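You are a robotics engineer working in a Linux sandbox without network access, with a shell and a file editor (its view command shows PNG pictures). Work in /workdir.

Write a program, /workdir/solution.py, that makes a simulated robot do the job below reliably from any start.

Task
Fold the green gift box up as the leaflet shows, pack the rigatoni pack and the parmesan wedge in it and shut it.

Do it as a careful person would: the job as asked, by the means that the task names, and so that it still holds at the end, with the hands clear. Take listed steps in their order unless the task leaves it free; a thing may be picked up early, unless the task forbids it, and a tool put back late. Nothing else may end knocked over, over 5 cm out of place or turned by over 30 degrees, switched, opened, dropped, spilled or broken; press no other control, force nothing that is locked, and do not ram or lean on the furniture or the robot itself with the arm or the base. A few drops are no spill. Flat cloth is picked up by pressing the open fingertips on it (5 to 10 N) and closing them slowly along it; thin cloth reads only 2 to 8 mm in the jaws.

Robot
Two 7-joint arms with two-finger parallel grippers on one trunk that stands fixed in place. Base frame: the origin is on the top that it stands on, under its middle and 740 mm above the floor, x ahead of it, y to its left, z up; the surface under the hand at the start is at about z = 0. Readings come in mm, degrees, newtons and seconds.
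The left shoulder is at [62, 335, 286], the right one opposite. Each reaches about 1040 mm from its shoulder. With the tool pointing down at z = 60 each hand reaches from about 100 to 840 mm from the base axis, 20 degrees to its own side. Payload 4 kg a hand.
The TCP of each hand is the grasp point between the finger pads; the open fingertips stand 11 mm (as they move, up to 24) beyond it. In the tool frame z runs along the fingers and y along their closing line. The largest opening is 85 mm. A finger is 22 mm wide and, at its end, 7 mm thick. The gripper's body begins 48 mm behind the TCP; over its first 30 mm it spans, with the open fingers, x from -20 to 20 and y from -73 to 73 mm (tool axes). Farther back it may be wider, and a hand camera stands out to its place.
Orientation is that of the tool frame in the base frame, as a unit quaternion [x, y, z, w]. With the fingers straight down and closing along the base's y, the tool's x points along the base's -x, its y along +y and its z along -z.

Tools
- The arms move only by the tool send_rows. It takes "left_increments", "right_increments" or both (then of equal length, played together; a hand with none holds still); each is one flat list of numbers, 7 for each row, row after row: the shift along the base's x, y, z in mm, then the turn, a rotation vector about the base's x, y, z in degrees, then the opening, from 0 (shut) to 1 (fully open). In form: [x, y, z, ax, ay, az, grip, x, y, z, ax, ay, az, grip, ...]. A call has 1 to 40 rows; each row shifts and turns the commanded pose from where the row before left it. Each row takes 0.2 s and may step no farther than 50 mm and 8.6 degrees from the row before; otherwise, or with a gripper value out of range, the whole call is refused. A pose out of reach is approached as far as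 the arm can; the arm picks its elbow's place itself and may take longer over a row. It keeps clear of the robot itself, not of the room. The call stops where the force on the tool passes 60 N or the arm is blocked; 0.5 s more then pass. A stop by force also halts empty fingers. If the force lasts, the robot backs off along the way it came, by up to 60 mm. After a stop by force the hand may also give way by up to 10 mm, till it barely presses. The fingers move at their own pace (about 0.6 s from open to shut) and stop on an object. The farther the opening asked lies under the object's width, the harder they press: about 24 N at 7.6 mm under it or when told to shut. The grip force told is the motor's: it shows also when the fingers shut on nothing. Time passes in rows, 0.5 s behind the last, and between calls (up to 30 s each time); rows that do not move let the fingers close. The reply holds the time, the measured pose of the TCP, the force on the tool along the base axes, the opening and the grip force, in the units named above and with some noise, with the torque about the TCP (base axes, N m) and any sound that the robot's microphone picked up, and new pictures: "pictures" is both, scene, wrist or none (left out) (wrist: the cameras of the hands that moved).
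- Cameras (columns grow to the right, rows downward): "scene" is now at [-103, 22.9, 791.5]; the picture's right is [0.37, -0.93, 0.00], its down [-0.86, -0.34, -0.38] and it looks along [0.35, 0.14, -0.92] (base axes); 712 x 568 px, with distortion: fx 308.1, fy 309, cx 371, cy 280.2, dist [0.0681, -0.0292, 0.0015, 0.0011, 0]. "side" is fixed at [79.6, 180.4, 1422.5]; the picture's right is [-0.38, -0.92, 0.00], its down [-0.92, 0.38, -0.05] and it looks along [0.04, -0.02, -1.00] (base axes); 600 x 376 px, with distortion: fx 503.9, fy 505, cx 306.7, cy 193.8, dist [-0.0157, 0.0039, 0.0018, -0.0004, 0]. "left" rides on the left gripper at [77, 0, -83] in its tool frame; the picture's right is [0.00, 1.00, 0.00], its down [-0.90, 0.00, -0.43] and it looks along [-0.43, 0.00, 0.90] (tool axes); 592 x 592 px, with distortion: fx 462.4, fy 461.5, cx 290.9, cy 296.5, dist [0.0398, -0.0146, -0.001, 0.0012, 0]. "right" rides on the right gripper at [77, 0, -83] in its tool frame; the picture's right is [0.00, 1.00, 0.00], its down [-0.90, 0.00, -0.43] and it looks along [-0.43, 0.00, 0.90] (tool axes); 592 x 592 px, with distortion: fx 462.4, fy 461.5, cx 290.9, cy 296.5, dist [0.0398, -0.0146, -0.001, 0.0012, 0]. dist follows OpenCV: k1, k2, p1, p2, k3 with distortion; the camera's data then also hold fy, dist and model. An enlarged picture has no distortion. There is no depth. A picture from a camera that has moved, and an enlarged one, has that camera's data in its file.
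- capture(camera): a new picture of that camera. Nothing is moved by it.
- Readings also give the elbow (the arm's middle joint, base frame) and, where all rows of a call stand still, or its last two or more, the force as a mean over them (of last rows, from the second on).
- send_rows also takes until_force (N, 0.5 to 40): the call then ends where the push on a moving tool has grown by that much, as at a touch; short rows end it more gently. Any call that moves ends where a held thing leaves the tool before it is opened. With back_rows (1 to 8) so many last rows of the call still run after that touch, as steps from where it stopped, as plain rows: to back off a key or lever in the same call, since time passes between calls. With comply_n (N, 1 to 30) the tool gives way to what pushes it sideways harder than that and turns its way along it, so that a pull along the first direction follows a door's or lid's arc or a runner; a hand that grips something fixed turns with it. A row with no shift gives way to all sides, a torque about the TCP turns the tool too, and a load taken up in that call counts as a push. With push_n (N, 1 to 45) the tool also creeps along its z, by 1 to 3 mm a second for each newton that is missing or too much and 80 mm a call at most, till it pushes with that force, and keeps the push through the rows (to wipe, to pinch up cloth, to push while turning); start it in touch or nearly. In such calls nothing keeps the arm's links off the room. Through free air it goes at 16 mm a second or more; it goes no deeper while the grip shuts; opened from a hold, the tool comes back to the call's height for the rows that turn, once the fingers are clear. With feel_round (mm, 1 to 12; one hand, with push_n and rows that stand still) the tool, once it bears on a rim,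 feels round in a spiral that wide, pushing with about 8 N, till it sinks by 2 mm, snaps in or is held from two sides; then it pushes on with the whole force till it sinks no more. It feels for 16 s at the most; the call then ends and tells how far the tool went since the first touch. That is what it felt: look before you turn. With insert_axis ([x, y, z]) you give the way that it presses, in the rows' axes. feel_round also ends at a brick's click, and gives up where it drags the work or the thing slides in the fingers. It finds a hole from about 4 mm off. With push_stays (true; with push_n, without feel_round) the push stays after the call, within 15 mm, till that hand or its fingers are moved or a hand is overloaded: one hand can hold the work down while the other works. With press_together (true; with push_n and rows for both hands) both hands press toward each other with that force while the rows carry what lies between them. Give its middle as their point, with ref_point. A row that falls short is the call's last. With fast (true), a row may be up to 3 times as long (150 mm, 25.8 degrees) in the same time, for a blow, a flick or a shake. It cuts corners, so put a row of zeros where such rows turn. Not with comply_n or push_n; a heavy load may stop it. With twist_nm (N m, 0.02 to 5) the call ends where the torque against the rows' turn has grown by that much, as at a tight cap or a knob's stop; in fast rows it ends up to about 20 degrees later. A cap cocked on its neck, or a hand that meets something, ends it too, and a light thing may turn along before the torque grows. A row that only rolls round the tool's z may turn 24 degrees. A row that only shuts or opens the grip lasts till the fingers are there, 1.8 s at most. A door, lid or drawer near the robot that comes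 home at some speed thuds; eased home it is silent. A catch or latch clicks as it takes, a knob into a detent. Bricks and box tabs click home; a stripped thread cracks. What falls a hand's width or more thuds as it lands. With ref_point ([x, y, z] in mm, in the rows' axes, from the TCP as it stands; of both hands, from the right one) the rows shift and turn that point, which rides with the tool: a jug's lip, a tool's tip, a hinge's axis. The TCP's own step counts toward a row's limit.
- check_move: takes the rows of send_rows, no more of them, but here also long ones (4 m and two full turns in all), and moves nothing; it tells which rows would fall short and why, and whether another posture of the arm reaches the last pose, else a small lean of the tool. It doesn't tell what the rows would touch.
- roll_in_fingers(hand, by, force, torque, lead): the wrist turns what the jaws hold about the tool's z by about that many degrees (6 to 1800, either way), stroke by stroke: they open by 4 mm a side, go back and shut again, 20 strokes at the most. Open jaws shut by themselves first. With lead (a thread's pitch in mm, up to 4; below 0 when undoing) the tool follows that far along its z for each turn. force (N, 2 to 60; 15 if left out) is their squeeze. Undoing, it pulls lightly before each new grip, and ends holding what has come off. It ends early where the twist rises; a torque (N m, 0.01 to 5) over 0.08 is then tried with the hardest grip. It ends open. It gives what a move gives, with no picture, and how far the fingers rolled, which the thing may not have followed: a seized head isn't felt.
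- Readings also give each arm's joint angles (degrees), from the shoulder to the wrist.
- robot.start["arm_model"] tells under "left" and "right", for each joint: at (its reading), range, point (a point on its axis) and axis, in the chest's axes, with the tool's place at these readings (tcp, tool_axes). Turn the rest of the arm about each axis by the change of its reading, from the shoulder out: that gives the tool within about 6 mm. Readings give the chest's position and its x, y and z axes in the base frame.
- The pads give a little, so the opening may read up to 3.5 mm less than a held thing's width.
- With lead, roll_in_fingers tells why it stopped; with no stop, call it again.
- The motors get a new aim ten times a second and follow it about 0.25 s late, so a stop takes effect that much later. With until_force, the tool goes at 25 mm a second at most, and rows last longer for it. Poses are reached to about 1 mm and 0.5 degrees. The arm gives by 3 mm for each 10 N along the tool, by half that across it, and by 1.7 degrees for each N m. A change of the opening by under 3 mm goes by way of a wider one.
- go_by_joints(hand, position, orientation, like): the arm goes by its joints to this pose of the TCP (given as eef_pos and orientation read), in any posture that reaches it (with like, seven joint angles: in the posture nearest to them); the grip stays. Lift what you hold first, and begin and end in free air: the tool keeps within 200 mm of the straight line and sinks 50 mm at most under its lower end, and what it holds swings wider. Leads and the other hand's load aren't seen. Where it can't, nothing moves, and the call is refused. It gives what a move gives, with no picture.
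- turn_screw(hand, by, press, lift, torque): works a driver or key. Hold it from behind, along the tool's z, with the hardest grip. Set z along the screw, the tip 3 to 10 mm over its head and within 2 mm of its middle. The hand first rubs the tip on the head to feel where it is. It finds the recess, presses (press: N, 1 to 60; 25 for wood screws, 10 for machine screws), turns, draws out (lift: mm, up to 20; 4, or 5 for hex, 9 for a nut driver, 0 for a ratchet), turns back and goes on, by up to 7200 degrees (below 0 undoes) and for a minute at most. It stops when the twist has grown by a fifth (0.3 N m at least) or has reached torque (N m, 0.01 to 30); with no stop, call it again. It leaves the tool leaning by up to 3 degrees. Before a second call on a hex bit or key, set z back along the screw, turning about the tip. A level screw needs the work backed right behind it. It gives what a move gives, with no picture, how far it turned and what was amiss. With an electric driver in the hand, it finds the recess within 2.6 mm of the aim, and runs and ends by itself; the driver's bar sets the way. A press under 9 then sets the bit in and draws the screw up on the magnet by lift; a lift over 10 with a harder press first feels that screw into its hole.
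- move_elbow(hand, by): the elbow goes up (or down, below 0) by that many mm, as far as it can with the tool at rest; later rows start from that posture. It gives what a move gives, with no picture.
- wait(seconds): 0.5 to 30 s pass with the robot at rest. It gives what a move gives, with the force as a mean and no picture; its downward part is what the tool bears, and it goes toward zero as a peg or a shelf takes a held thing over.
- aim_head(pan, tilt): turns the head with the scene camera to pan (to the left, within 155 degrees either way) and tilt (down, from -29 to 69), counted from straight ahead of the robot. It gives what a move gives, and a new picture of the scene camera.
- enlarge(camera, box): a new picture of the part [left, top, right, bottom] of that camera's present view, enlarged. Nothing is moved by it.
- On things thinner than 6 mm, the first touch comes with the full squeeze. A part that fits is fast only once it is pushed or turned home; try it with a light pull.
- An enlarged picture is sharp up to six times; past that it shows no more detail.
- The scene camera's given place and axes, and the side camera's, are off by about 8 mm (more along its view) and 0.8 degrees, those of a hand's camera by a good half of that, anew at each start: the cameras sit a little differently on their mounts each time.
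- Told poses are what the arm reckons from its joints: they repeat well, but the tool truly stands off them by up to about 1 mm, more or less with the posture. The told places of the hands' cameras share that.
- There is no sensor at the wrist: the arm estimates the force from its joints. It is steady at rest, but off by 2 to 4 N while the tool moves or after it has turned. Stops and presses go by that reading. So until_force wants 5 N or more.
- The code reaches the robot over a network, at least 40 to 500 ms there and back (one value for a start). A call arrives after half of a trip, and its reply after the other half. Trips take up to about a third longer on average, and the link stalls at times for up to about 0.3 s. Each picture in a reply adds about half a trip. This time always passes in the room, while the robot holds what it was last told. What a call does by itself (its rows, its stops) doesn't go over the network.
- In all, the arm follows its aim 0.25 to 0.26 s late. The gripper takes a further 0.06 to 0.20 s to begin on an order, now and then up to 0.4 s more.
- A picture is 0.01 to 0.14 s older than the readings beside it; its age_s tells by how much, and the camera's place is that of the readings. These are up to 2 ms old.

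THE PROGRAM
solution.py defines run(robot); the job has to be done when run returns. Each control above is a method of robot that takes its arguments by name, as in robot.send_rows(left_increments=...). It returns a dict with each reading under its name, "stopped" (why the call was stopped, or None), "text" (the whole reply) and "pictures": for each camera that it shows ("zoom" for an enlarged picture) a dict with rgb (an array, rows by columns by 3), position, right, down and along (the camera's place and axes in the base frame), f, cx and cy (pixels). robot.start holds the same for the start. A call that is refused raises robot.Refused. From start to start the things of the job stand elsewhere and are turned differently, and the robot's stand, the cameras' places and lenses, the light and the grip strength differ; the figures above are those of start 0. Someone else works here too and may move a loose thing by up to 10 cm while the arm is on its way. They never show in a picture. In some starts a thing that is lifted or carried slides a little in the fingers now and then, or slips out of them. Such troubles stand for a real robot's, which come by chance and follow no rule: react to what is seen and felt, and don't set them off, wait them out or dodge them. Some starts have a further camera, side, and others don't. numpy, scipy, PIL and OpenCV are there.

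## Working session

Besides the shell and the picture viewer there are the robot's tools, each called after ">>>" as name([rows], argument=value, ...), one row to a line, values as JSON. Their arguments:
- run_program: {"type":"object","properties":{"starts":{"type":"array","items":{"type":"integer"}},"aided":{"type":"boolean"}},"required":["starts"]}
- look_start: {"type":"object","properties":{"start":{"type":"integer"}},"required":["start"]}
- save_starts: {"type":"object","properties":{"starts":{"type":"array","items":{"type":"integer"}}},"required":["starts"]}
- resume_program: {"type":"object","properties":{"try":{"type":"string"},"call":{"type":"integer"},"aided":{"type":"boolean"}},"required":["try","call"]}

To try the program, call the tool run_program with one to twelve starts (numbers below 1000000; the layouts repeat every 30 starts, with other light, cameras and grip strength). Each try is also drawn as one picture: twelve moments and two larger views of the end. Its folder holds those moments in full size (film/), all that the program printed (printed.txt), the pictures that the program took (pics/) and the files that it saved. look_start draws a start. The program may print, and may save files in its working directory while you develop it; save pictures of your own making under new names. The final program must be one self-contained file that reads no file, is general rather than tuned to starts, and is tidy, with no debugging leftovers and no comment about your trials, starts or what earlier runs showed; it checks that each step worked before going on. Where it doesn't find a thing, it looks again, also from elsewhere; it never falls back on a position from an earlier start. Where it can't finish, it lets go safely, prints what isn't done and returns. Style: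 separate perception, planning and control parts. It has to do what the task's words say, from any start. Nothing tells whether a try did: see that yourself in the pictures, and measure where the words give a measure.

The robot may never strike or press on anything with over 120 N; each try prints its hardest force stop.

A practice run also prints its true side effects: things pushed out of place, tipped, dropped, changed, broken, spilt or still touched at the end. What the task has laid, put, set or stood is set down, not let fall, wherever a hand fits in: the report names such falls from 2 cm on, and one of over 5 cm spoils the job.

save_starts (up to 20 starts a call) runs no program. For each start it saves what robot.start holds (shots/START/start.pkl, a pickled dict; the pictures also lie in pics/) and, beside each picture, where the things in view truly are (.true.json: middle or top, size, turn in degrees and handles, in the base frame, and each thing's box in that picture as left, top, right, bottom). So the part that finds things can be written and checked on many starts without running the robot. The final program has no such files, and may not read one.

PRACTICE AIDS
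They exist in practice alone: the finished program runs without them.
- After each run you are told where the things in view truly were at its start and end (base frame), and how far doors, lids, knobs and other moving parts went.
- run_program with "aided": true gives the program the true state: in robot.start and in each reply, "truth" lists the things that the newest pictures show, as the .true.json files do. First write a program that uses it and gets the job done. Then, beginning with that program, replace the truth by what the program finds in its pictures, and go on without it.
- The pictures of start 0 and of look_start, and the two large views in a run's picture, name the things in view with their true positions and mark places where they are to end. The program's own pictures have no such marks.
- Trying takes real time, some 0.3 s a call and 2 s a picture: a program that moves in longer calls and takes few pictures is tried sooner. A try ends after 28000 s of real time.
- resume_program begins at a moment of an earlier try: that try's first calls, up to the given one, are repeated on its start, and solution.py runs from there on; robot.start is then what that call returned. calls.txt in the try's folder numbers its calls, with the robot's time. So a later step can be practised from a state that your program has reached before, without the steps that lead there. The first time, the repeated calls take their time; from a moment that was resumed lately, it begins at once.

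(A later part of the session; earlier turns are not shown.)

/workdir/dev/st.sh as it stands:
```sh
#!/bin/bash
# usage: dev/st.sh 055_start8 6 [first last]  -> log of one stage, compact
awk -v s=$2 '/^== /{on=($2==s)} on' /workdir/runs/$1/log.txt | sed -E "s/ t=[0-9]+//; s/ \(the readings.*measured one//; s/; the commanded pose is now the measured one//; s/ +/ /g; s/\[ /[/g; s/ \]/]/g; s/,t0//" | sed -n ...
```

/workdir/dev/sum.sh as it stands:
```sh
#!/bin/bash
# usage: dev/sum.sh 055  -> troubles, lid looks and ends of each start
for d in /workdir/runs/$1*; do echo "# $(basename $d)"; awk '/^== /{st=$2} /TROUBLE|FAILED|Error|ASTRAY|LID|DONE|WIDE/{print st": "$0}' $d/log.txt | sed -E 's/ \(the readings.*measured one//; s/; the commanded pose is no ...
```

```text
truly, parts that move: green gift box tuck flap turns from 90 (shut) to 0 (open) degrees: -0 at the start, -6.2 to 119.9 on the way, 88.2 at the end; green gift box lid turns from 90 (shut) to 0 (open) degrees: -0 at the start, -41.9 to 91.5 on the way, 91.4 at the end; green gift box right lid wing turns from 90 (shut) to 0 (open) degrees: 0 at the start, -2.5 to 161.5 on the way, 95.4 at the end; green gift box left lid wing turns from 90 (shut) to 0 (open) degrees: 0 at the start, -0.2 to 158.6 on the way, 94.5 at the end; green gift box back wall turns from 90 (shut) to 0 (open) degrees: -0 at the start, -0.1 to 148.2 on the way, 91.1 at the end; green gift box right back ear turns from 90 (shut) to 0 (open) degrees: 0 at the start, -27.8 to 147.5 on the way, 89.5 at the end; green gift box left back ear turns from 90 (shut) to 0 (open) degrees: 0 at the start, -27.8 to 149.5 on the way, 89.5 at the end; green gift box right outer wall turns from 90 (shut) to 0 (open) degrees: -0 at the start, -3.6 to 90.5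 on the way, 89.7 at the end
done 421

start 8: the program ran to its end; ended at 1206 s after 482 calls; force stops 0; side effects: none; picture: runs/057_start8/film.png
truly, at the start (base frame, mm): green gift box middle [38.0, 162.0, 2.0], turned -101.0 degrees; rigatoni pack middle [193.0, 416.0, 10.0], turned 119.0 degrees; green gift box inside top [41.0, 162.0, 3.0], turned -101.0 degrees; parmesan wedge middle [143.0, -113.0, 9.0], turned -157.0 degrees; leaflet middle [466.0, 205.0, 133.0], turned -88.0 degrees; green gift box tuck flap middle [282.0, 113.0, 2.0], turned to -0.0 degrees (shut 90.0, open 0.0); green gift box lid middle [204.0, 129.0, 2.0], turned to -0.0 degrees (shut 90.0, open 0.0); green gift box right lid wing middle [184.0, 31.0, 2.0], turned to 0.0 degrees (shut 90.0, open 0.0); green gift box left lid wing middle [224.0, 227.0, 2.0], turned to 0.0 degrees (shut 90.0, open 0.0); green gift box back wall middle [122.0, 145.0, 2.0], turned to -0.0 degrees (shut 90.0, open 0.0); green gift box right back ear middle [98.0, 39.0, 2.0], turned to 0.0 degrees (shut 90.0, open 0.0); green gift box left back ear middle [142.0, 252.0, 2.0], turned to 0.0 degrees (shut 90.0, open 0.0)
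truly, at the end (base frame, mm): green gift box middle [279.0, 1.0, 2.0], turned -89.0 degrees; rigatoni pack middle [283.0, -2.0, 13.0], turned 91.0 degrees; green gift box inside top [283.0, 1.0, 3.0], turned -89.0 degrees; parmesan wedge middle [285.0, -10.0, 31.0], turned -89.0 degrees; green gift box left wall top middle [278.0, 86.0, 64.0], turned to 91.1 degrees (shut 90.0, open 0.0); green gift box right wall top middle [281.0, -84.0, 65.0], turned to 83.6 degrees (shut 90.0, open 0.0); green gift box left outer wall middle [278.0, 89.0, 33.0], turned to 89.6 degrees (shut 90.0, open 0.0); green gift box left lid wing middle [279.0, 76.0, 39.0], turned to 94.2 degrees (shut 90.0, open 0.0); green gift box left inner wall middle [278.0, 82.0, 33.0], turned to 88.2 degrees (shut 90.0, open 0.0); green gift box left back ear middle [307.0, 87.0, 31.0], turned to 89.5 degrees (shut 90.0, open 0.0); green gift box left front ear middle [247.0, 85.0, 32.0], turned to 89.5 degrees (shut 90.0, open 0.0); leaflet middle [477.0, 203.0, 133.0], turned -87.0 degrees; green gift box right outer wall middle [281.0, -88.0, 33.0], turned to 89.6 degrees (shut 90.0, open 0.0); green gift box right lid wing middle [282.0, -74.0, 39.0], turned to 94.6 degrees (shut 90.0, open 0.0); green gift box right inner wall middle [281.0, -81.0, 34.0], turned to 95.7 degrees (shut 90.0, open 0.0); green gift box right front ear middle [251.0, -85.0, 32.0], turned to 89.5 degrees (shut 90.0, open 0.0)
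truly, parts that move: green gift box tuck flap turns from 90 (shut) to 0 (open) degrees: -0 at the start, -7.6 to 121.4 on the way, 88.3 at the end; green gift box lid turns from 90 (shut) to 0 (open) degrees: -0 at the start, -41.9 to 91.4 on the way, 91.3 at the end; green gift box right lid wing turns from 90 (shut) to 0 (open) degrees: 0 at the start, 0 to 158.8 on the way, 94.6 at the end; green gift box left lid wing turns from 90 (shut) to 0 (open) degrees: 0 at the start, -3.8 to 158.7 on the way, 94.2 at the end; green gift box back wall turns from 90 (shut) to 0 (open) degrees: -0 at the start, -0.1 to 148.5 on the way, 91.2 at the end; green gift box right back ear turns from 90 (shut) to 0 (open) degrees: 0 at the start, -28.7 to 148.6 on the way, 89.4 at the end; green gift box left back ear turns from 90 (shut) to 0 (open) degrees: 0 at the start, -28.7 to 146.7 on the way, 89.5 at the end; green gift box left outer wall turns from 90 (shut) to 0 (open) degrees: -0 at the start, -4.9 to 90.5 on the way, 89.6 at the end
take the parmesan wedge out of the blank's way: stopped in row 2 (right hand): the force on the tool changed by as much as was asked; the commanded pose now lies on the row's line, as far along as the tool got
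done 481

start 1: the program ran to its end; ended at 1094 s after 426 calls; force stops 0; side effects: none; picture: runs/057_start1/film.png
truly, at the start (base frame, mm): green gift box middle [120.0, 131.0, 2.0], turned -100.0 degrees; rigatoni pack middle [305.0, 305.0, 10.0], turned -30.0 degrees; green gift box inside top [124.0, 131.0, 3.0], turned -100.0 degrees; parmesan wedge middle [346.0, -131.0, 9.0], turned -43.0 degrees; leaflet middle [506.0, 148.0, 133.0], turned -88.0 degrees; green gift box tuck flap middle [365.0, 86.0, 2.0], turned to -0.0 degrees (shut 90.0, open 0.0); green gift box lid middle [286.0, 101.0, 2.0], turned to -0.0 degrees (shut 90.0, open 0.0); green gift box left lid wing middle [305.0, 199.0, 2.0], turned to 0.0 degrees (shut 90.0, open 0.0); green gift box right lid wing middle [268.0, 2.0, 2.0], turned to 0.0 degrees (shut 90.0, open 0.0); green gift box back wall middle [204.0, 116.0, 2.0], turned to -0.0 degrees (shut 90.0, open 0.0); green gift box left back ear middle [222.0, 223.0, 2.0], turned to 0.0 degrees (shut 90.0, open 0.0); green gift box right back ear middle [183.0, 9.0, 2.0], turned to 0.0 degrees (shut 90.0, open 0.0); green gift box left outer wall middle [141.0, 249.0, 2.0], turned to -0.0 degrees (shut 90.0, open 0.0); green gift box right outer wall middle [98.0, 13.0, 2.0], turned to -0.0 degrees (shut 90.0, open 0.0); green gift box left wall top middle [148.0, 284.0, 2.0], turned to 0.0 degrees (shut 90.0, open 0.0)
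truly, at the end (base frame, mm): green gift box middle [293.0, 2.0, 2.0], turned -91.0 degrees; rigatoni pack middle [298.0, 2.0, 13.0], turned -89.0 degrees; green gift box inside top [297.0, 2.0, 3.0], turned -91.0 degrees; parmesan wedge middle [298.0, 15.0, 31.0], turned 88.0 degrees; green gift box left wall top middle [294.0, 87.0, 65.0], turned to 79.0 degrees (shut 90.0, open 0.0); green gift box right wall top middle [292.0, -84.0, 65.0], turned to 80.4 degrees (shut 90.0, open 0.0); green gift box left outer wall middle [294.0, 90.0, 33.0], turned to 89.7 degrees (shut 90.0, open 0.0); green gift box left inner wall middle [294.0, 83.0, 35.0], turned to 100.2 degrees (shut 90.0, open 0.0); green gift box left lid wing middle [295.0, 77.0, 39.0], turned to 94.9 degrees (shut 90.0, open 0.0); green gift box left front ear middle [264.0, 87.0, 32.0], turned to 89.5 degrees (shut 90.0, open 0.0); green gift box left back ear middle [324.0, 86.0, 31.0], turned to 89.5 degrees (shut 90.0, open 0.0); green gift box right outer wall middle [292.0, -87.0, 33.0], turned to 89.6 degrees (shut 90.0, open 0.0); green gift box right lid wing middle [294.0, -74.0, 39.0], turned to 94.4 degrees (shut 90.0, open 0.0); green gift box right inner wall middle [293.0, -80.0, 35.0], turned to 98.9 degrees (shut 90.0, open 0.0); green gift box right front ear middle [262.0, -83.0, 32.0], turned to 89.5 degrees (shut 90.0, open 0.0); green gift box right back ear middle [322.0, -84.0, 31.0], turned to 89.5 degrees (shut 90.0, open 0.0)
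truly, parts that move: green gift box tuck flap turns from 90 (shut) to 0 (open) degrees: -0 at the start, -6.8 to 122.8 on the way, 88.3 at the end; green gift box lid turns from 90 (shut) to 0 (open) degrees: -0 at the start, -45.4 to 91.4 on the way, 91.3 at the end; green gift box left lid wing turns from 90 (shut) to 0 (open) degrees: 0 at the start, -3.9 to 159.5 on the way, 94.9 at the end; green gift box right lid wing turns from 90 (shut) to 0 (open) degrees: 0 at the start, 0 to 158.9 on the way, 94.4 at the end; green gift box back wall turns from 90 (shut) to 0 (open) degrees: -0 at the start, -0.1 to 151 on the way, 91.2 at the end; green gift box left back ear turns from 90 (shut) to 0 (open) degrees: 0 at the start, -39.5 to 148.4 on the way, 89.5 at the end; green gift box right back ear turns from 90 (shut) to 0 (open) degrees: 0 at the start, -39.5 to 148.2 on the way, 89.5 at the end; green gift box left outer wall turns from 90 (shut) to 0 (open) degrees: -0 at the start, -3.4 to 90.5 on the way, 89.7 at the end
done 425

start 2: the program ran to its end; ended at 1142 s after 446 calls; force stops 0; side effects: none; picture: runs/057_start2/film.png
truly, at the start (base frame, mm): green gift box middle [78.0, 164.0, 2.0], turned -68.0 degrees; rigatoni pack middle [286.0, 429.0, 10.0], turned 54.0 degrees; green gift box inside top [82.0, 166.0, 3.0], turned -68.0 degrees; parmesan wedge middle [264.0, -80.0, 9.0], turned -147.0 degrees; leaflet middle [501.0, 176.0, 133.0], turned -90.0 degrees; green gift box tuck flap middle [310.0, 257.0, 2.0], turned to -0.0 degrees (shut 90.0, open 0.0); green gift box right lid wing middle [273.0, 134.0, 2.0], turned to 0.0 degrees (shut 90.0, open 0.0); green gift box right back ear middle [197.0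, 94.0, 2.0], turned to 0.0 degrees (shut 90.0, open 0.0); green gift box left lid wing middle [199.0, 320.0, 2.0], turned to 0.0 degrees (shut 90.0, open 0.0); green gift box lid middle [236.0, 227.0, 2.0], turned to -0.0 degrees (shut 90.0, open 0.0); green gift box right inner wall middle [148.0, -11.0, 2.0], turned to 0.0 degrees (shut 90.0, open 0.0); green gift box right wall top middle [135.0, 20.0, 2.0], turned to 0.0 degrees (shut 90.0, open 0.0); green gift box right outer wall middle [123.0, 53.0, 2.0], turned to -0.0 degrees (shut 90.0, open 0.0); green gift box back wall middle [158.0, 196.0, 2.0], turned to -0.0 degrees (shut 90.0, open 0.0); green gift box left back ear middle [116.0, 297.0, 2.0], turned to 0.0 degrees (shut 90.0, open 0.0)
truly, at the end (base frame, mm): green gift box middle [300.0, -2.0, 2.0], turned -90.0 degrees; green gift box inside top [304.0, -2.0, 3.0], turned -90.0 degrees; parmesan wedge middle [306.0, -9.0, 31.0], turned -90.0 degrees; green gift box left wall top middle [301.0, 84.0, 65.0], turned to 88.9 degrees (shut 90.0, open 0.0); green gift box right wall top middle [300.0, -87.0, 65.0], turned to 85.2 degrees (shut 90.0, open 0.0); green gift box left outer wall middle [301.0, 87.0, 33.0], turned to 89.6 degrees (shut 90.0, open 0.0); green gift box left front ear middle [270.0, 84.0, 32.0], turned to 89.5 degrees (shut 90.0, open 0.0); green gift box left lid wing middle [302.0, 73.0, 39.0], turned to 95.2 degrees (shut 90.0, open 0.0); green gift box left inner wall middle [301.0, 80.0, 34.0], turned to 90.5 degrees (shut 90.0, open 0.0); green gift box right outer wall middle [300.0, -90.0, 33.0], turned to 89.6 degrees (shut 90.0, open 0.0); green gift box left back ear middle [331.0, 83.0, 31.0], turned to 89.5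 degrees (shut 90.0, open 0.0); green gift box right lid wing middle [301.0, -77.0, 39.0], turned to 93.5 degrees (shut 90.0, open 0.0); green gift box right front ear middle [269.0, -87.0, 32.0], turned to 89.5 degrees (shut 90.0, open 0.0); green gift box right inner wall middle [300.0, -83.0, 34.0], turned to 94.1 degrees (shut 90.0, open 0.0); green gift box right back ear middle [329.0, -87.0, 31.0], turned to 89.5 degrees (shut 90.0, open 0.0); leaflet middle [509.0, 173.0, 133.0], turned -89.0 degrees
truly, parts that move: green gift box tuck flap turns from 90 (shut) to 0 (open) degrees: -0 at the start, -7.8 to 118.4 on the way, 88.3 at the end; green gift box right lid wing turns from 90 (shut) to 0 (open) degrees: 0 at the start, -2.5 to 157.1 on the way, 93.5 at the end; green gift box right back ear turns from 90 (shut) to 0 (open) degrees: 0 at the start, -27.2 to 146.6 on the way, 89.5 at the end; green gift box left lid wing turns from 90 (shut) to 0 (open) degrees: 0 at the start, 0 to 160.2 on the way, 95.2 at the end; green gift box lid turns from 90 (shut) to 0 (open) degrees: -0 at the start, -42.9 to 91.3 on the way, 91.3 at the end; green gift box right inner wall turns from 90 (shut) to 0 (open) degrees: 0 at the start, 0 to 139.2 on the way, 94.1 at the end; green gift box right wall top turns from 90 (shut) to 0 (open) degrees: 0 at the start, -0.8 to 87.1 on the way, 85.2 at the end; green gift box right outer wall turns from 90 (shut) to 0 (open) degrees: -0 at the start, -5.2 to 90.4 on the way, 89.6 at the end
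done 445

start 3: the program ran to its end; ended at 1160 s after 427 calls; force stops 0; side effects: none; picture: runs/057_start3/film.png
truly, at the start (base frame, mm): green gift box middle [109.0, 151.0, 2.0], turned -95.0 degrees; rigatoni pack middle [300.0, 367.0, 10.0], turned -123.0 degrees; green gift box inside top [113.0, 151.0, 3.0], turned -95.0 degrees; parmesan wedge middle [379.0, -241.0, 9.0], turned 117.0 degrees; leaflet middle [502.0, 109.0, 133.0], turned -87.0 degrees; green gift box tuck flap middle [357.0, 128.0, 2.0], turned to -0.0 degrees (shut 90.0, open 0.0); green gift box right lid wing middle [268.0, 36.0, 2.0], turned to 0.0 degrees (shut 90.0, open 0.0); green gift box lid middle [278.0, 136.0, 2.0], turned to -0.0 degrees (shut 90.0, open 0.0); green gift box left lid wing middle [287.0, 235.0, 2.0], turned to 0.0 degrees (shut 90.0, open 0.0); green gift box right back ear middle [182.0, 35.0, 2.0], turned to 0.0 degrees (shut 90.0, open 0.0); green gift box back wall middle [194.0, 143.0, 2.0], turned to -0.0 degrees (shut 90.0, open 0.0); green gift box left back ear middle [203.0, 252.0, 2.0], turned to 0.0 degrees (shut 90.0, open 0.0); green gift box right outer wall middle [98.0, 32.0, 2.0], turned to -0.0 degrees (shut 90.0, open 0.0); green gift box right wall top middle [94.0, -3.0, 2.0], turned to 0.0 degrees (shut 90.0, open 0.0); green gift box right inner wall middle [91.0, -37.0, 2.0], turned to 0.0 degrees (shut 90.0, open 0.0); green gift box left outer wall middle [120.0, 271.0, 2.0], turned to -0.0 degrees (shut 90.0, open 0.0)
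truly, at the end (base frame, mm): green gift box middle [294.0, 0.0, 2.0], turned -89.0 degrees; rigatoni pack middle [297.0, -3.0, 13.0], turned 91.0 degrees; green gift box inside top [298.0, 0.0, 3.0], turned -89.0 degrees; parmesan wedge middle [300.0, -14.0, 31.0], turned -88.0 degrees; green gift box left wall top middle [293.0, 85.0, 65.0], turned to 85.4 degrees (shut 90.0, open 0.0); green gift box right wall top middle [296.0, -85.0, 65.0], turned to 87.9 degrees (shut 90.0, open 0.0); green gift box left outer wall middle [293.0, 89.0, 33.0], turned to 89.6 degrees (shut 90.0, open 0.0); green gift box left lid wing middle [294.0, 75.0, 39.0], turned to 95.0 degrees (shut 90.0, open 0.0); green gift box left inner wall middle [293.0, 82.0, 34.0], turned to 93.9 degrees (shut 90.0, open 0.0); green gift box left front ear middle [262.0, 85.0, 32.0], turned to 89.5 degrees (shut 90.0, open 0.0); green gift box left back ear middle [322.0, 86.0, 31.0], turned to 89.5 degrees (shut 90.0, open 0.0); green gift box right outer wall middle [296.0, -88.0, 33.0], turned to 89.6 degrees (shut 90.0, open 0.0); green gift box right lid wing middle [297.0, -75.0, 39.0], turned to 94.3 degrees (shut 90.0, open 0.0); green gift box right front ear middle [265.0, -85.0, 32.0], turned to 89.5 degrees (shut 90.0, open 0.0); green gift box right inner wall middle [296.0, -81.0, 34.0], turned to 91.5 degrees (shut 90.0, open 0.0); green gift box right back ear middle [325.0, -84.0, 31.0], turned to 89.5 degrees (shut 90.0, open 0.0)
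truly, parts that move: green gift box tuck flap turns from 90 (shut) to 0 (open) degrees: -0 at the start, -7.1 to 117.9 on the way, 88.3 at the end; green gift box right lid wing turns from 90 (shut) to 0 (open) degrees: 0 at the start, 0 to 158.5 on the way, 94.3 at the end; green gift box lid turns from 90 (shut) to 0 (open) degrees: -0 at the start, -42.3 to 91.3 on the way, 91.3 at the end; green gift box left lid wing turns from 90 (shut) to 0 (open) degrees: 0 at the start, -6.7 to 159.3 on the way, 95 at the end; green gift box right back ear turns from 90 (shut) to 0 (open) degrees: 0 at the start, -27.8 to 147.5 on the way, 89.5 at the end; green gift box back wall turns from 90 (shut) to 0 (open) degrees: -0 at the start, -0.1 to 148.2 on the way, 91.2 at the end; green gift box left back ear turns from 90 (shut) to 0 (open) degrees: 0 at the start, -27.8 to 147 on the way, 89.5 at the end; green gift box right outer wall turns from 90 (shut) to 0 (open) degrees: -0 at the start, -0.1 to 90.4 on the way, 89.6 at the end
done 426

start 4: the program ran to its end; ended at 1098 s after 434 calls; force stops 0; side effects: none; picture: runs/057_start4/film.png
truly, at the start (base frame, mm): green gift box middle [136.0, -31.0, 2.0], turned -90.0 degrees; rigatoni pack middle [317.0, 268.0, 10.0], turned -164.0 degrees; green gift box inside top [140.0, -31.0, 3.0], turned -90.0 degrees; parmesan wedge middle [370.0, -218.0, 9.0], turned 100.0 degrees; leaflet middle [521.0, 35.0, 133.0], turned -88.0 degrees; green gift box left lid wing middle [306.0, 70.0, 2.0], turned to 0.0 degrees (shut 90.0, open 0.0); green gift box tuck flap middle [386.0, -30.0, 2.0], turned to -0.0 degrees (shut 90.0, open 0.0); green gift box left back ear middle [220.0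, 78.0, 2.0], turned to 0.0 degrees (shut 90.0, open 0.0); green gift box right lid wing middle [306.0, -131.0, 2.0], turned to 0.0 degrees (shut 90.0, open 0.0); green gift box lid middle [306.0, -30.0, 2.0], turned to -0.0 degrees (shut 90.0, open 0.0); green gift box back wall middle [222.0, -31.0, 2.0], turned to -0.0 degrees (shut 90.0, open 0.0); green gift box left inner wall middle [136.0, 158.0, 2.0], turned to 0.0 degrees (shut 90.0, open 0.0); green gift box left wall top middle [136.0, 124.0, 2.0], turned to 0.0 degrees (shut 90.0, open 0.0); green gift box right back ear middle [221.0, -139.0, 2.0], turned to 0.0 degrees (shut 90.0, open 0.0); green gift box left outer wall middle [136.0, 89.0, 2.0], turned to -0.0 degrees (shut 90.0, open 0.0)
truly, at the end (base frame, mm): green gift box middle [292.0, -1.0, 2.0], turned -90.0 degrees; rigatoni pack middle [296.0, -2.0, 13.0], turned -87.0 degrees; green gift box inside top [296.0, -1.0, 3.0], turned -90.0 degrees; parmesan wedge middle [295.0, 8.0, 31.0], turned 92.0 degrees; green gift box left wall top middle [291.0, 84.0, 65.0], turned to 85.1 degrees (shut 90.0, open 0.0); green gift box right wall top middle [292.0, -86.0, 65.0], turned to 79.7 degrees (shut 90.0, open 0.0); green gift box left outer wall middle [291.0, 88.0, 33.0], turned to 89.6 degrees (shut 90.0, open 0.0); green gift box left lid wing middle [292.0, 74.0, 39.0], turned to 95.1 degrees (shut 90.0, open 0.0); green gift box left inner wall middle [291.0, 81.0, 34.0], turned to 94.2 degrees (shut 90.0, open 0.0); green gift box left front ear middle [261.0, 84.0, 32.0], turned to 89.5 degrees (shut 90.0, open 0.0); green gift box left back ear middle [321.0, 84.0, 31.0], turned to 89.5 degrees (shut 90.0, open 0.0); green gift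 box right outer wall middle [292.0, -89.0, 33.0], turned to 89.6 degrees (shut 90.0, open 0.0); green gift box right inner wall middle [292.0, -82.0, 35.0], turned to 99.6 degrees (shut 90.0, open 0.0); green gift box right lid wing middle [293.0, -76.0, 39.0], turned to 95.5 degrees (shut 90.0, open 0.0); green gift box right front ear middle [262.0, -86.0, 32.0], turned to 89.5 degrees (shut 90.0, open 0.0); green gift box right back ear middle [322.0, -86.0, 31.0], turned to 89.5 degrees (shut 90.0, open 0.0)
truly, parts that move: green gift box left lid wing turns from 90 (shut) to 0 (open) degrees: 0 at the start, 0 to 160.2 on the way, 95.1 at the end; green gift box tuck flap turns from 90 (shut) to 0 (open) degrees: -0 at the start, -5.9 to 119.6 on the way, 88.3 at the end; green gift box left back ear turns from 90 (shut) to 0 (open) degrees: 0 at the start, -33.3 to 148.3 on the way, 89.5 at the end; green gift box right lid wing turns from 90 (shut) to 0 (open) degrees: 0 at the start, -2.7 to 160.3 on the way, 95.5 at the end; green gift box lid turns from 90 (shut) to 0 (open) degrees: -0 at the start, -43.9 to 91.4 on the way, 91.3 at the end; green gift box back wall turns from 90 (shut) to 0 (open) degrees: -0 at the start, -0.1 to 149.5 on the way, 91.2 at the end; green gift box left inner wall turns from 90 (shut) to 0 (open) degrees: 0 at the start, 0 to 139 on the way, 94.2 at the end; green gift box left wall top turns from 90 (shut) to 0 (open) degrees: 0 at the start, 0 to 85.4 on the way, 85.1 at the end
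done 433

start 6: the program ran to its end; ended at 1137 s after 449 calls; force stops 0; side effects: none; picture: runs/057_start6/film.png
truly, at the start (base frame, mm): green gift box middle [67.0, 163.0, 2.0], turned -122.0 degrees; rigatoni pack middle [323.0, 267.0, 10.0], turned 166.0 degrees; green gift box inside top [71.0, 161.0, 3.0], turned -122.0 degrees; parmesan wedge middle [299.0, -153.0, 9.0], turned -101.0 degrees; leaflet middle [512.0, 99.0, 133.0], turned -87.0 degrees; green gift box tuck flap middle [278.0, 29.0, 2.0], turned to -0.0 degrees (shut 90.0, open 0.0); green gift box lid middle [210.0, 72.0, 2.0], turned to -0.0 degrees (shut 90.0, open 0.0); green gift box left lid wing middle [264.0, 156.0, 2.0], turned to 0.0 degrees (shut 90.0, open 0.0); green gift box right lid wing middle [157.0, -13.0, 2.0], turned to 0.0 degrees (shut 90.0, open 0.0); green gift box back wall middle [140.0, 117.0, 2.0], turned to -0.0 degrees (shut 90.0, open 0.0); green gift box left back ear middle [197.0, 209.0, 2.0], turned to 0.0 degrees (shut 90.0, open 0.0); green gift box right back ear middle [80.0, 26.0, 2.0], turned to 0.0 degrees (shut 90.0, open 0.0); green gift box left inner wall middle [169.0, 322.0, 2.0], turned to 0.0 degrees (shut 90.0, open 0.0); green gift box left wall top middle [151.0, 293.0, 2.0], turned to 0.0 degrees (shut 90.0, open 0.0); green gift box left outer wall middle [132.0, 264.0, 2.0], turned to -0.0 degrees (shut 90.0, open 0.0)
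truly, at the end (base frame, mm): green gift box middle [300.0, -1.0, 2.0], turned -90.0 degrees; rigatoni pack middle [301.0, 0.0, 13.0], turned -88.0 degrees; green gift box inside top [304.0, -1.0, 3.0], turned -90.0 degrees; parmesan wedge middle [304.0, -13.0, 31.0], turned -89.0 degrees; green gift box left wall top middle [301.0, 85.0, 65.0], turned to 78.9 degrees (shut 90.0, open 0.0); green gift box right wall top middle [300.0, -86.0, 65.0], turned to 79.4 degrees (shut 90.0, open 0.0); green gift box left outer wall middle [301.0, 88.0, 33.0], turned to 89.7 degrees (shut 90.0, open 0.0); green gift box left front ear middle [270.0, 85.0, 32.0], turned to 89.5 degrees (shut 90.0, open 0.0); green gift box left inner wall middle [301.0, 81.0, 35.0], turned to 100.3 degrees (shut 90.0, open 0.0); green gift box left lid wing middle [302.0, 74.0, 39.0], turned to 95.4 degrees (shut 90.0, open 0.0); green gift box left back ear middle [330.0, 84.0, 31.0], turned to 89.5 degrees (shut 90.0, open 0.0); green gift box right outer wall middle [300.0, -89.0, 33.0], turned to 89.7 degrees (shut 90.0, open 0.0); green gift box right inner wall middle [300.0, -82.0, 35.0], turned to 99.9 degrees (shut 90.0, open 0.0); green gift box right lid wing middle [301.0, -75.0, 39.0], turned to 95.3 degrees (shut 90.0, open 0.0); green gift box right front ear middle [269.0, -85.0, 32.0], turned to 89.5 degrees (shut 90.0, open 0.0); green gift box right back ear middle [329.0, -86.0, 31.0], turned to 89.5 degrees (shut 90.0, open 0.0)
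truly, parts that move: green gift box tuck flap turns from 90 (shut) to 0 (open) degrees: -0 at the start, -6.5 to 121.9 on the way, 88.3 at the end; green gift box lid turns from 90 (shut) to 0 (open) degrees: -0 at the start, -41.5 to 91.3 on the way, 91.3 at the end; green gift box left lid wing turns from 90 (shut) to 0 (open) degrees: 0 at the start, -5.3 to 160 on the way, 95.4 at the end; green gift box right lid wing turns from 90 (shut) to 0 (open) degrees: 0 at the start, 0 to 160.1 on the way, 95.3 at the end; green gift box back wall turns from 90 (shut) to 0 (open) degrees: -0 at the start, -0.1 to 148 on the way, 91.2 at the end; green gift box left back ear turns from 90 (shut) to 0 (open) degrees: 0 at the start, -27.8 to 147.1 on the way, 89.5 at the end; green gift box right back ear turns from 90 (shut) to 0 (open) degrees: 0 at the start, -27.8 to 147.4 on the way, 89.5 at the end; green gift box left inner wall turns from 90 (shut) to 0 (open) degrees: 0 at the start, 0 to 138.7 on the way, 100.3 at the end
done 448

start 7: the program ran to its end; ended at 1140 s after 446 calls; force stops 0; side effects: none; picture: runs/057_start7/film.png
truly, at the start (base frame, mm): green gift box middle [80.0, 157.0, 2.0], turned -91.0 degrees; rigatoni pack middle [180.0, 429.0, 10.0], turned 73.0 degrees; green gift box inside top [84.0, 157.0, 3.0], turned -91.0 degrees; parmesan wedge middle [362.0, -162.0, 9.0], turned -107.0 degrees; leaflet middle [519.0, 221.0, 133.0], turned -91.0 degrees; green gift box right lid wing middle [248.0, 55.0, 2.0], turned to 0.0 degrees (shut 90.0, open 0.0); green gift box tuck flap middle [330.0, 154.0, 2.0], turned to -0.0 degrees (shut 90.0, open 0.0); green gift box lid middle [250.0, 155.0, 2.0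], turned to -0.0 degrees (shut 90.0, open 0.0); green gift box right back ear middle [163.0, 47.0, 2.0], turned to 0.0 degrees (shut 90.0, open 0.0); green gift box back wall middle [166.0, 156.0, 2.0], turned to -0.0 degrees (shut 90.0, open 0.0); green gift box left lid wing middle [252.0, 255.0, 2.0], turned to 0.0 degrees (shut 90.0, open 0.0); green gift box right outer wall middle [78.0, 37.0, 2.0], turned to -0.0 degrees (shut 90.0, open 0.0); green gift box right wall top middle [78.0, 3.0, 2.0], turned to 0.0 degrees (shut 90.0, open 0.0); green gift box left inner wall middle [83.0, 347.0, 2.0], turned to 0.0 degrees (shut 90.0, open 0.0); green gift box right inner wall middle [77.0, -32.0, 2.0], turned to 0.0 degrees (shut 90.0, open 0.0); green gift box left back ear middle [166.0, 265.0, 2.0], turned to 0.0 degrees (shut 90.0, open 0.0)
truly, at the end (base frame, mm): green gift box middle [301.0, -1.0, 2.0], turned -90.0 degrees; rigatoni pack middle [306.0, 3.0, 13.0], turned 91.0 degrees; green gift box inside top [305.0, -1.0, 3.0], turned -90.0 degrees; parmesan wedge middle [307.0, -10.0, 31.0], turned -90.0 degrees; green gift box left wall top middle [301.0, 84.0, 65.0], turned to 83.1 degrees (shut 90.0, open 0.0); green gift box right wall top middle [300.0, -86.0, 65.0], turned to 78.9 degrees (shut 90.0, open 0.0); green gift box left outer wall middle [301.0, 88.0, 33.0], turned to 89.6 degrees (shut 90.0, open 0.0); green gift box left front ear middle [271.0, 84.0, 32.0], turned to 89.5 degrees (shut 90.0, open 0.0); green gift box left lid wing middle [302.0, 74.0, 39.0], turned to 95.0 degrees (shut 90.0, open 0.0); green gift box left inner wall middle [301.0, 81.0, 34.0], turned to 96.2 degrees (shut 90.0, open 0.0); green gift box left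 back ear middle [331.0, 84.0, 31.0], turned to 89.5 degrees (shut 90.0, open 0.0); green gift box right outer wall middle [300.0, -89.0, 33.0], turned to 89.7 degrees (shut 90.0, open 0.0); green gift box right lid wing middle [302.0, -76.0, 39.0], turned to 94.6 degrees (shut 90.0, open 0.0); green gift box right front ear middle [270.0, -86.0, 32.0], turned to 89.5 degrees (shut 90.0, open 0.0); green gift box right inner wall middle [300.0, -82.0, 35.0], turned to 100.3 degrees (shut 90.0, open 0.0); green gift box right back ear middle [330.0, -86.0, 31.0], turned to 89.5 degrees (shut 90.0, open 0.0)
truly, parts that move: green gift box right lid wing turns from 90 (shut) to 0 (open) degrees: 0 at the start, 0 to 159 on the way, 94.6 at the end; green gift box tuck flap turns from 90 (shut) to 0 (open) degrees: -0 at the start, -6.6 to 118.9 on the way, 88.3 at the end; green gift box lid turns from 90 (shut) to 0 (open) degrees: -0 at the start, -42.6 to 91.3 on the way, 91.3 at the end; green gift box right back ear turns from 90 (shut) to 0 (open) degrees: 0 at the start, -27.8 to 149 on the way, 89.5 at the end; green gift box back wall turns from 90 (shut) to 0 (open) degrees: -0 at the start, -0.1 to 148.3 on the way, 91.2 at the end; green gift box left lid wing turns from 90 (shut) to 0 (open) degrees: 0 at the start, -0.2 to 159.5 on the way, 95 at the end; green gift box right outer wall turns from 90 (shut) to 0 (open) degrees: -0 at the start, -0.1 to 90.5 on the way, 89.7 at the end; green gift box right wall top turns from 90 (shut) to 0 (open) degrees: 0 at the start, 0 to 80.8 on the way, 78.9 at the end
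done 445

start 10: the program ran to its end; ended at 1143 s after 442 calls; force stops 0; side effects: none; picture: runs/057_start10/film.png
truly, at the start (base frame, mm): green gift box middle [47.0, 159.0, 2.0], turned -85.0 degrees; rigatoni pack middle [186.0, 439.0, 10.0], turned 18.0 degrees; green gift box inside top [51.0, 159.0, 3.0], turned -85.0 degrees; parmesan wedge middle [281.0, -80.0, 9.0], turned -31.0 degrees; leaflet middle [473.0, 143.0, 133.0], turned -88.0 degrees; green gift box right lid wing middle [224.0, 74.0, 2.0], turned to 0.0 degrees (shut 90.0, open 0.0); green gift box tuck flap middle [295.0, 180.0, 2.0], turned to -0.0 degrees (shut 90.0, open 0.0); green gift box lid middle [216.0, 173.0, 2.0], turned to -0.0 degrees (shut 90.0, open 0.0); green gift box right back ear middle [140.0, 58.0, 2.0], turned to 0.0 degrees (shut 90.0, open 0.0); green gift box left lid wing middle [207.0, 273.0, 2.0], turned to 0.0 degrees (shut 90.0, open 0.0); green gift box back wall middle [132.0, 166.0, 2.0], turned to -0.0 degrees (shut 90.0, open 0.0)
truly, at the end (base frame, mm): green gift box middle [289.0, -1.0, 2.0], turned -90.0 degrees; rigatoni pack middle [287.0, 0.0, 13.0], turned -90.0 degrees; green gift box inside top [293.0, -1.0, 3.0], turned -90.0 degrees; parmesan wedge middle [293.0, -12.0, 31.0], turned -90.0 degrees; green gift box left wall top middle [290.0, 84.0, 65.0], turned to 79.3 degrees (shut 90.0, open 0.0); green gift box right wall top middle [289.0, -87.0, 65.0], turned to 79.5 degrees (shut 90.0, open 0.0); green gift box left outer wall middle [290.0, 87.0, 33.0], turned to 89.6 degrees (shut 90.0, open 0.0); green gift box left inner wall middle [290.0, 80.0, 35.0], turned to 100.0 degrees (shut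 90.0, open 0.0); green gift box left lid wing middle [291.0, 74.0, 39.0], turned to 94.8 degrees (shut 90.0, open 0.0); green gift box left front ear middle [258.0, 84.0, 33.0], turned to 89.5 degrees (shut 90.0, open 0.0); green gift box left back ear middle [319.0, 84.0, 31.0], turned to 89.5 degrees (shut 90.0, open 0.0); green gift box right outer wall middle [289.0, -90.0, 33.0], turned to 89.6 degrees (shut 90.0, open 0.0); green gift box right lid wing middle [290.0, -76.0, 39.0], turned to 94.9 degrees (shut 90.0, open 0.0); green gift box right inner wall middle [289.0, -83.0, 35.0], turned to 99.7 degrees (shut 90.0, open 0.0); green gift box right front ear middle [258.0, -86.0, 33.0], turned to 89.5 degrees (shut 90.0, open 0.0); green gift box right back ear middle [319.0, -87.0, 31.0], turned to 89.5 degrees (shut 90.0, open 0.0)
truly, parts that move: green gift box right lid wing turns from 90 (shut) to 0 (open) degrees: 0 at the start, 0 to 161.3 on the way, 94.9 at the end; green gift box tuck flap turns from 90 (shut) to 0 (open) degrees: -0 at the start, -5.2 to 123 on the way, 88.3 at the end; green gift box lid turns from 90 (shut) to 0 (open) degrees: -0 at the start, -45.1 to 91.3 on the way, 91.3 at the end; green gift box right back ear turns from 90 (shut) to 0 (open) degrees: 0 at the start, -35.8 to 151.3 on the way, 89.5 at the end; green gift box left lid wing turns from 90 (shut) to 0 (open) degrees: 0 at the start, -1.5 to 159.4 on the way, 94.8 at the end; green gift box back wall turns from 90 (shut) to 0 (open) degrees: -0 at the start, -0.1 to 150.1 on the way, 91.2 at the end; green gift box left back ear turns from 90 (shut) to 0 (open) degrees: 0 at the start, -35.8 to 146.9 on the way, 89.5 at the end; green gift box left outer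 wall turns from 90 (shut) to 0 (open) degrees: -0 at the start, -5.6 to 90.5 on the way, 89.6 at the end
done 441

start 11: the program ran to its end; ended at 1309 s after 466 calls; force stops 0; side effects: none; picture: runs/057_start11/film.png
truly, at the start (base frame, mm): green gift box middle [126.0, 158.0, 2.0], turned -62.0 degrees; rigatoni pack middle [398.0, 475.0, 10.0], turned -42.0 degrees; green gift box inside top [129.0, 160.0, 3.0], turned -62.0 degrees; parmesan wedge middle [177.0, -127.0, 9.0], turned 35.0 degrees; leaflet middle [504.0, 92.0, 133.0], turned -98.0 degrees; green gift box right lid wing middle [323.0, 150.0, 2.0], turned to 0.0 degrees (shut 90.0, open 0.0); green gift box right back ear middle [252.0, 102.0, 2.0], turned to 0.0 degrees (shut 90.0, open 0.0); green gift box right inner wall middle [216.0, -9.0, 2.0], turned to 0.0 degrees (shut 90.0, open 0.0); green gift box right wall top middle [200.0, 21.0, 2.0], turned to 0.0 degrees (shut 90.0, open 0.0); green gift box tuck flap middle [345.0, 277.0, 2.0], turned to -0.0 degrees (shut 90.0, open 0.0); green gift box right outer wall middle [183.0, 52.0, 2.0], turned to -0.0 degrees (shut 90.0, open 0.0); green gift box left lid wing middle [227.0, 327.0, 2.0], turned to 0.0 degrees (shut 90.0, open 0.0); green gift box lid middle [275.0, 238.0, 2.0], turned to -0.0 degrees (shut 90.0, open 0.0); green gift box back wall middle [201.0, 198.0, 2.0], turned to -0.0 degrees (shut 90.0, open 0.0); green gift box right front ear middle [104.0, 22.0, 2.0], turned to -0.0 degrees (shut 90.0, open 0.0); green gift box left back ear middle [148.0, 293.0, 2.0], turned to 0.0 degrees (shut 90.0, open 0.0)
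truly, at the end (base frame, mm): green gift box middle [303.0, -1.0, 2.0], turned -90.0 degrees; rigatoni pack middle [305.0, -3.0, 13.0], turned -90.0 degrees; green gift box inside top [307.0, -1.0, 3.0], turned -90.0 degrees; parmesan wedge middle [306.0, 13.0, 31.0], turned 89.0 degrees; green gift box left wall top middle [302.0, 84.0, 65.0], turned to 79.8 degrees (shut 90.0, open 0.0); green gift box right wall top middle [303.0, -86.0, 65.0], turned to 82.4 degrees (shut 90.0, open 0.0); green gift box left outer wall middle [302.0, 87.0, 33.0], turned to 89.6 degrees (shut 90.0, open 0.0); green gift box left front ear middle [272.0, 84.0, 32.0], turned to 89.5 degrees (shut 90.0, open 0.0); green gift box left inner wall middle [302.0, 80.0, 35.0], turned to 99.4 degrees (shut 90.0, open 0.0); green gift box left lid wing middle [303.0, 74.0, 39.0], turned to 95.5 degrees (shut 90.0, open 0.0); green gift box left back ear middle [332.0, 84.0, 31.0], turned to 89.5 degrees (shut 90.0, open 0.0); green gift box right outer wall middle [303.0, -90.0, 33.0], turned to 89.6 degrees (shut 90.0, open 0.0); green gift box right front ear middle [272.0, -86.0, 32.0], turned to 89.5 degrees (shut 90.0, open 0.0); green gift box right lid wing middle [304.0, -76.0, 39.0], turned to 94.5 degrees (shut 90.0, open 0.0); green gift box right inner wall middle [303.0, -83.0, 34.0], turned to 96.9 degrees (shut 90.0, open 0.0); green gift box right back ear middle [332.0, -86.0, 31.0], turned to 89.5 degrees (shut 90.0, open 0.0)
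truly, parts that move: green gift box right lid wing turns from 90 (shut) to 0 (open) degrees: 0 at the start, -1.1 to 158.9 on the way, 94.5 at the end; green gift box right back ear turns from 90 (shut) to 0 (open) degrees: 0 at the start, -30.3 to 147.1 on the way, 89.5 at the end; green gift box right inner wall turns from 90 (shut) to 0 (open) degrees: 0 at the start, 0 to 138 on the way, 96.9 at the end; green gift box right wall top turns from 90 (shut) to 0 (open) degrees: 0 at the start, -0.8 to 83.3 on the way, 82.4 at the end; green gift box tuck flap turns from 90 (shut) to 0 (open) degrees: -0 at the start, -5.7 to 117.4 on the way, 88.3 at the end; green gift box right outer wall turns from 90 (shut) to 0 (open) degrees: -0 at the start, -5.6 to 90.4 on the way, 89.6 at the end; green gift box left lid wing turns from 90 (shut) to 0 (open) degrees: 0 at the start, 0 to 160.1 on the way, 95.5 at the end; green gift box lid turns from 90 (shut) to 0 (open) degrees: -0 at the start, -43.4 to 91.4 on the way, 91.3 at the end
stand the walls upright: it found no way there; nothing moved
done 465
```

```bash
cd /workdir; cp -r src /tmp/src_057; dev/sum.sh 057 | grep -v LID | cut -c1-130 | paste -sd' ' | sed 's/ # /\n# /g; s/WIDE //g; s/left elbow //g; s/wrist //g'; grep -h "^ *!" runs/057*/log.txt | sed -E 's/^ *! [0-9]+ //; s/row [0-9]+/row/' | cut -c1-110 | sort | uniq -c | sort -rn | head -20; dev/st.sh 057_start2 13 | cut -c1-150
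```

```text
# 057_start1 : 1 356 564 3: 39 371 334 3: 52 361 158 6: 122 362 212 17: DONE
# 057_start10 : 1 341 529 13: 312 362 487 17: DONE
# 057_start11 : 1 302 467 10: TROUBLE it found no way there; nothing moved t=619 13: 330 362 477 17: DONE
# 057_start18 1: 12 312 387 17: DONE
# 057_start2 : 1 297 453 13: 311 342 461 17: DONE
# 057_start27 13: 305 385 210 17: DONE
# 057_start3 : 1 363 563 6: 104 360 211 13: 298 333 401 13: 300 347 392 13: 302 378 388 13: 303 368 389 17: DONE
# 057_start4 4: 59 367 349 13: 321 390 213 17: DONE
# 057_start5 13: 305 364 211 17: DONE
# 057_start6 : 1 282 453 13: 325 398 210 17: DONE
# 057_start7 : 1 392 677 4: 81 415 612 4: 83 455 576 4: 85 489 555 6: 134 362 210 13: 326 371 213 17: DONE
# 057_start8 : 1 396 601 2: TROUBLE stopped in row 2 (right hand): the force on the tool changed by as much as was asked; the commanded pose now lies on th 17: DONE
     35 send_rows stopped in row (left hand): the held thing left the tool; the commanded pose is now the measured one
     25 send_rows stopped in row (right hand): the held thing left the tool; the commanded pose is now the measured on
     19 send_rows heard: click, click
      5 send_rows heard: click, click stopped in row (left hand): the held thing left the tool; the commanded pose is 
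      1 send_rows stopped in row (right hand): the force on the tool changed by as much as was asked; the commanded po
== 13 pack the rigatoni pack call 295
 LOOK 23 call 302 true 300.0 2.0 0.0 err -0.5 0.8 0.1 share 0.69 L -20/-17
 RIM front 90.0 0.82
 FOOD rigatoni pack ('left', 'scene', 'right') [284. 430.5 54.1] (array([0.1, 2.5]), 0)
 WIDE 311 left elbow 342 wrist 461
 FOOD rigatoni pack ['left'] [284.4 430.4 54.] (array([0.2, 2.1]), 0)
 FOOD rigatoni pack ['left'] [284.3 430.6 53.5] (array([0.3, 2.3]), -1)
grip rigatoni pack |l e=[0.6 0.5 4.6] F=[1 -1 -1] w=54.1 q=[-18 31 13 139 -30 17 5] ey=401 | 300.0,2.0,0.0 
carried |l e=[0.2 0. 3.7] F=[-2 0 -2] w=54.1 q=[32 29 -5 134 19 21 36] ey=228 | 300.1,2.0,0.0 L-17
 LOOK 24 call 319 true 300.1 2.0 0.0 err -0.7 0.7 0.3 share 0.67
in |l e=[-0.1 -0.1 4.2] F=[0 0 1] w=54.1 q=[49 37 -10 108 14 40 22] ey=143 | 300.0,2.0,0.0 
 LOOK 25 call 326 true 301.6 1.6 0.3 err -0.6 0.6 0.2 share 0.72 L -20/-17
```

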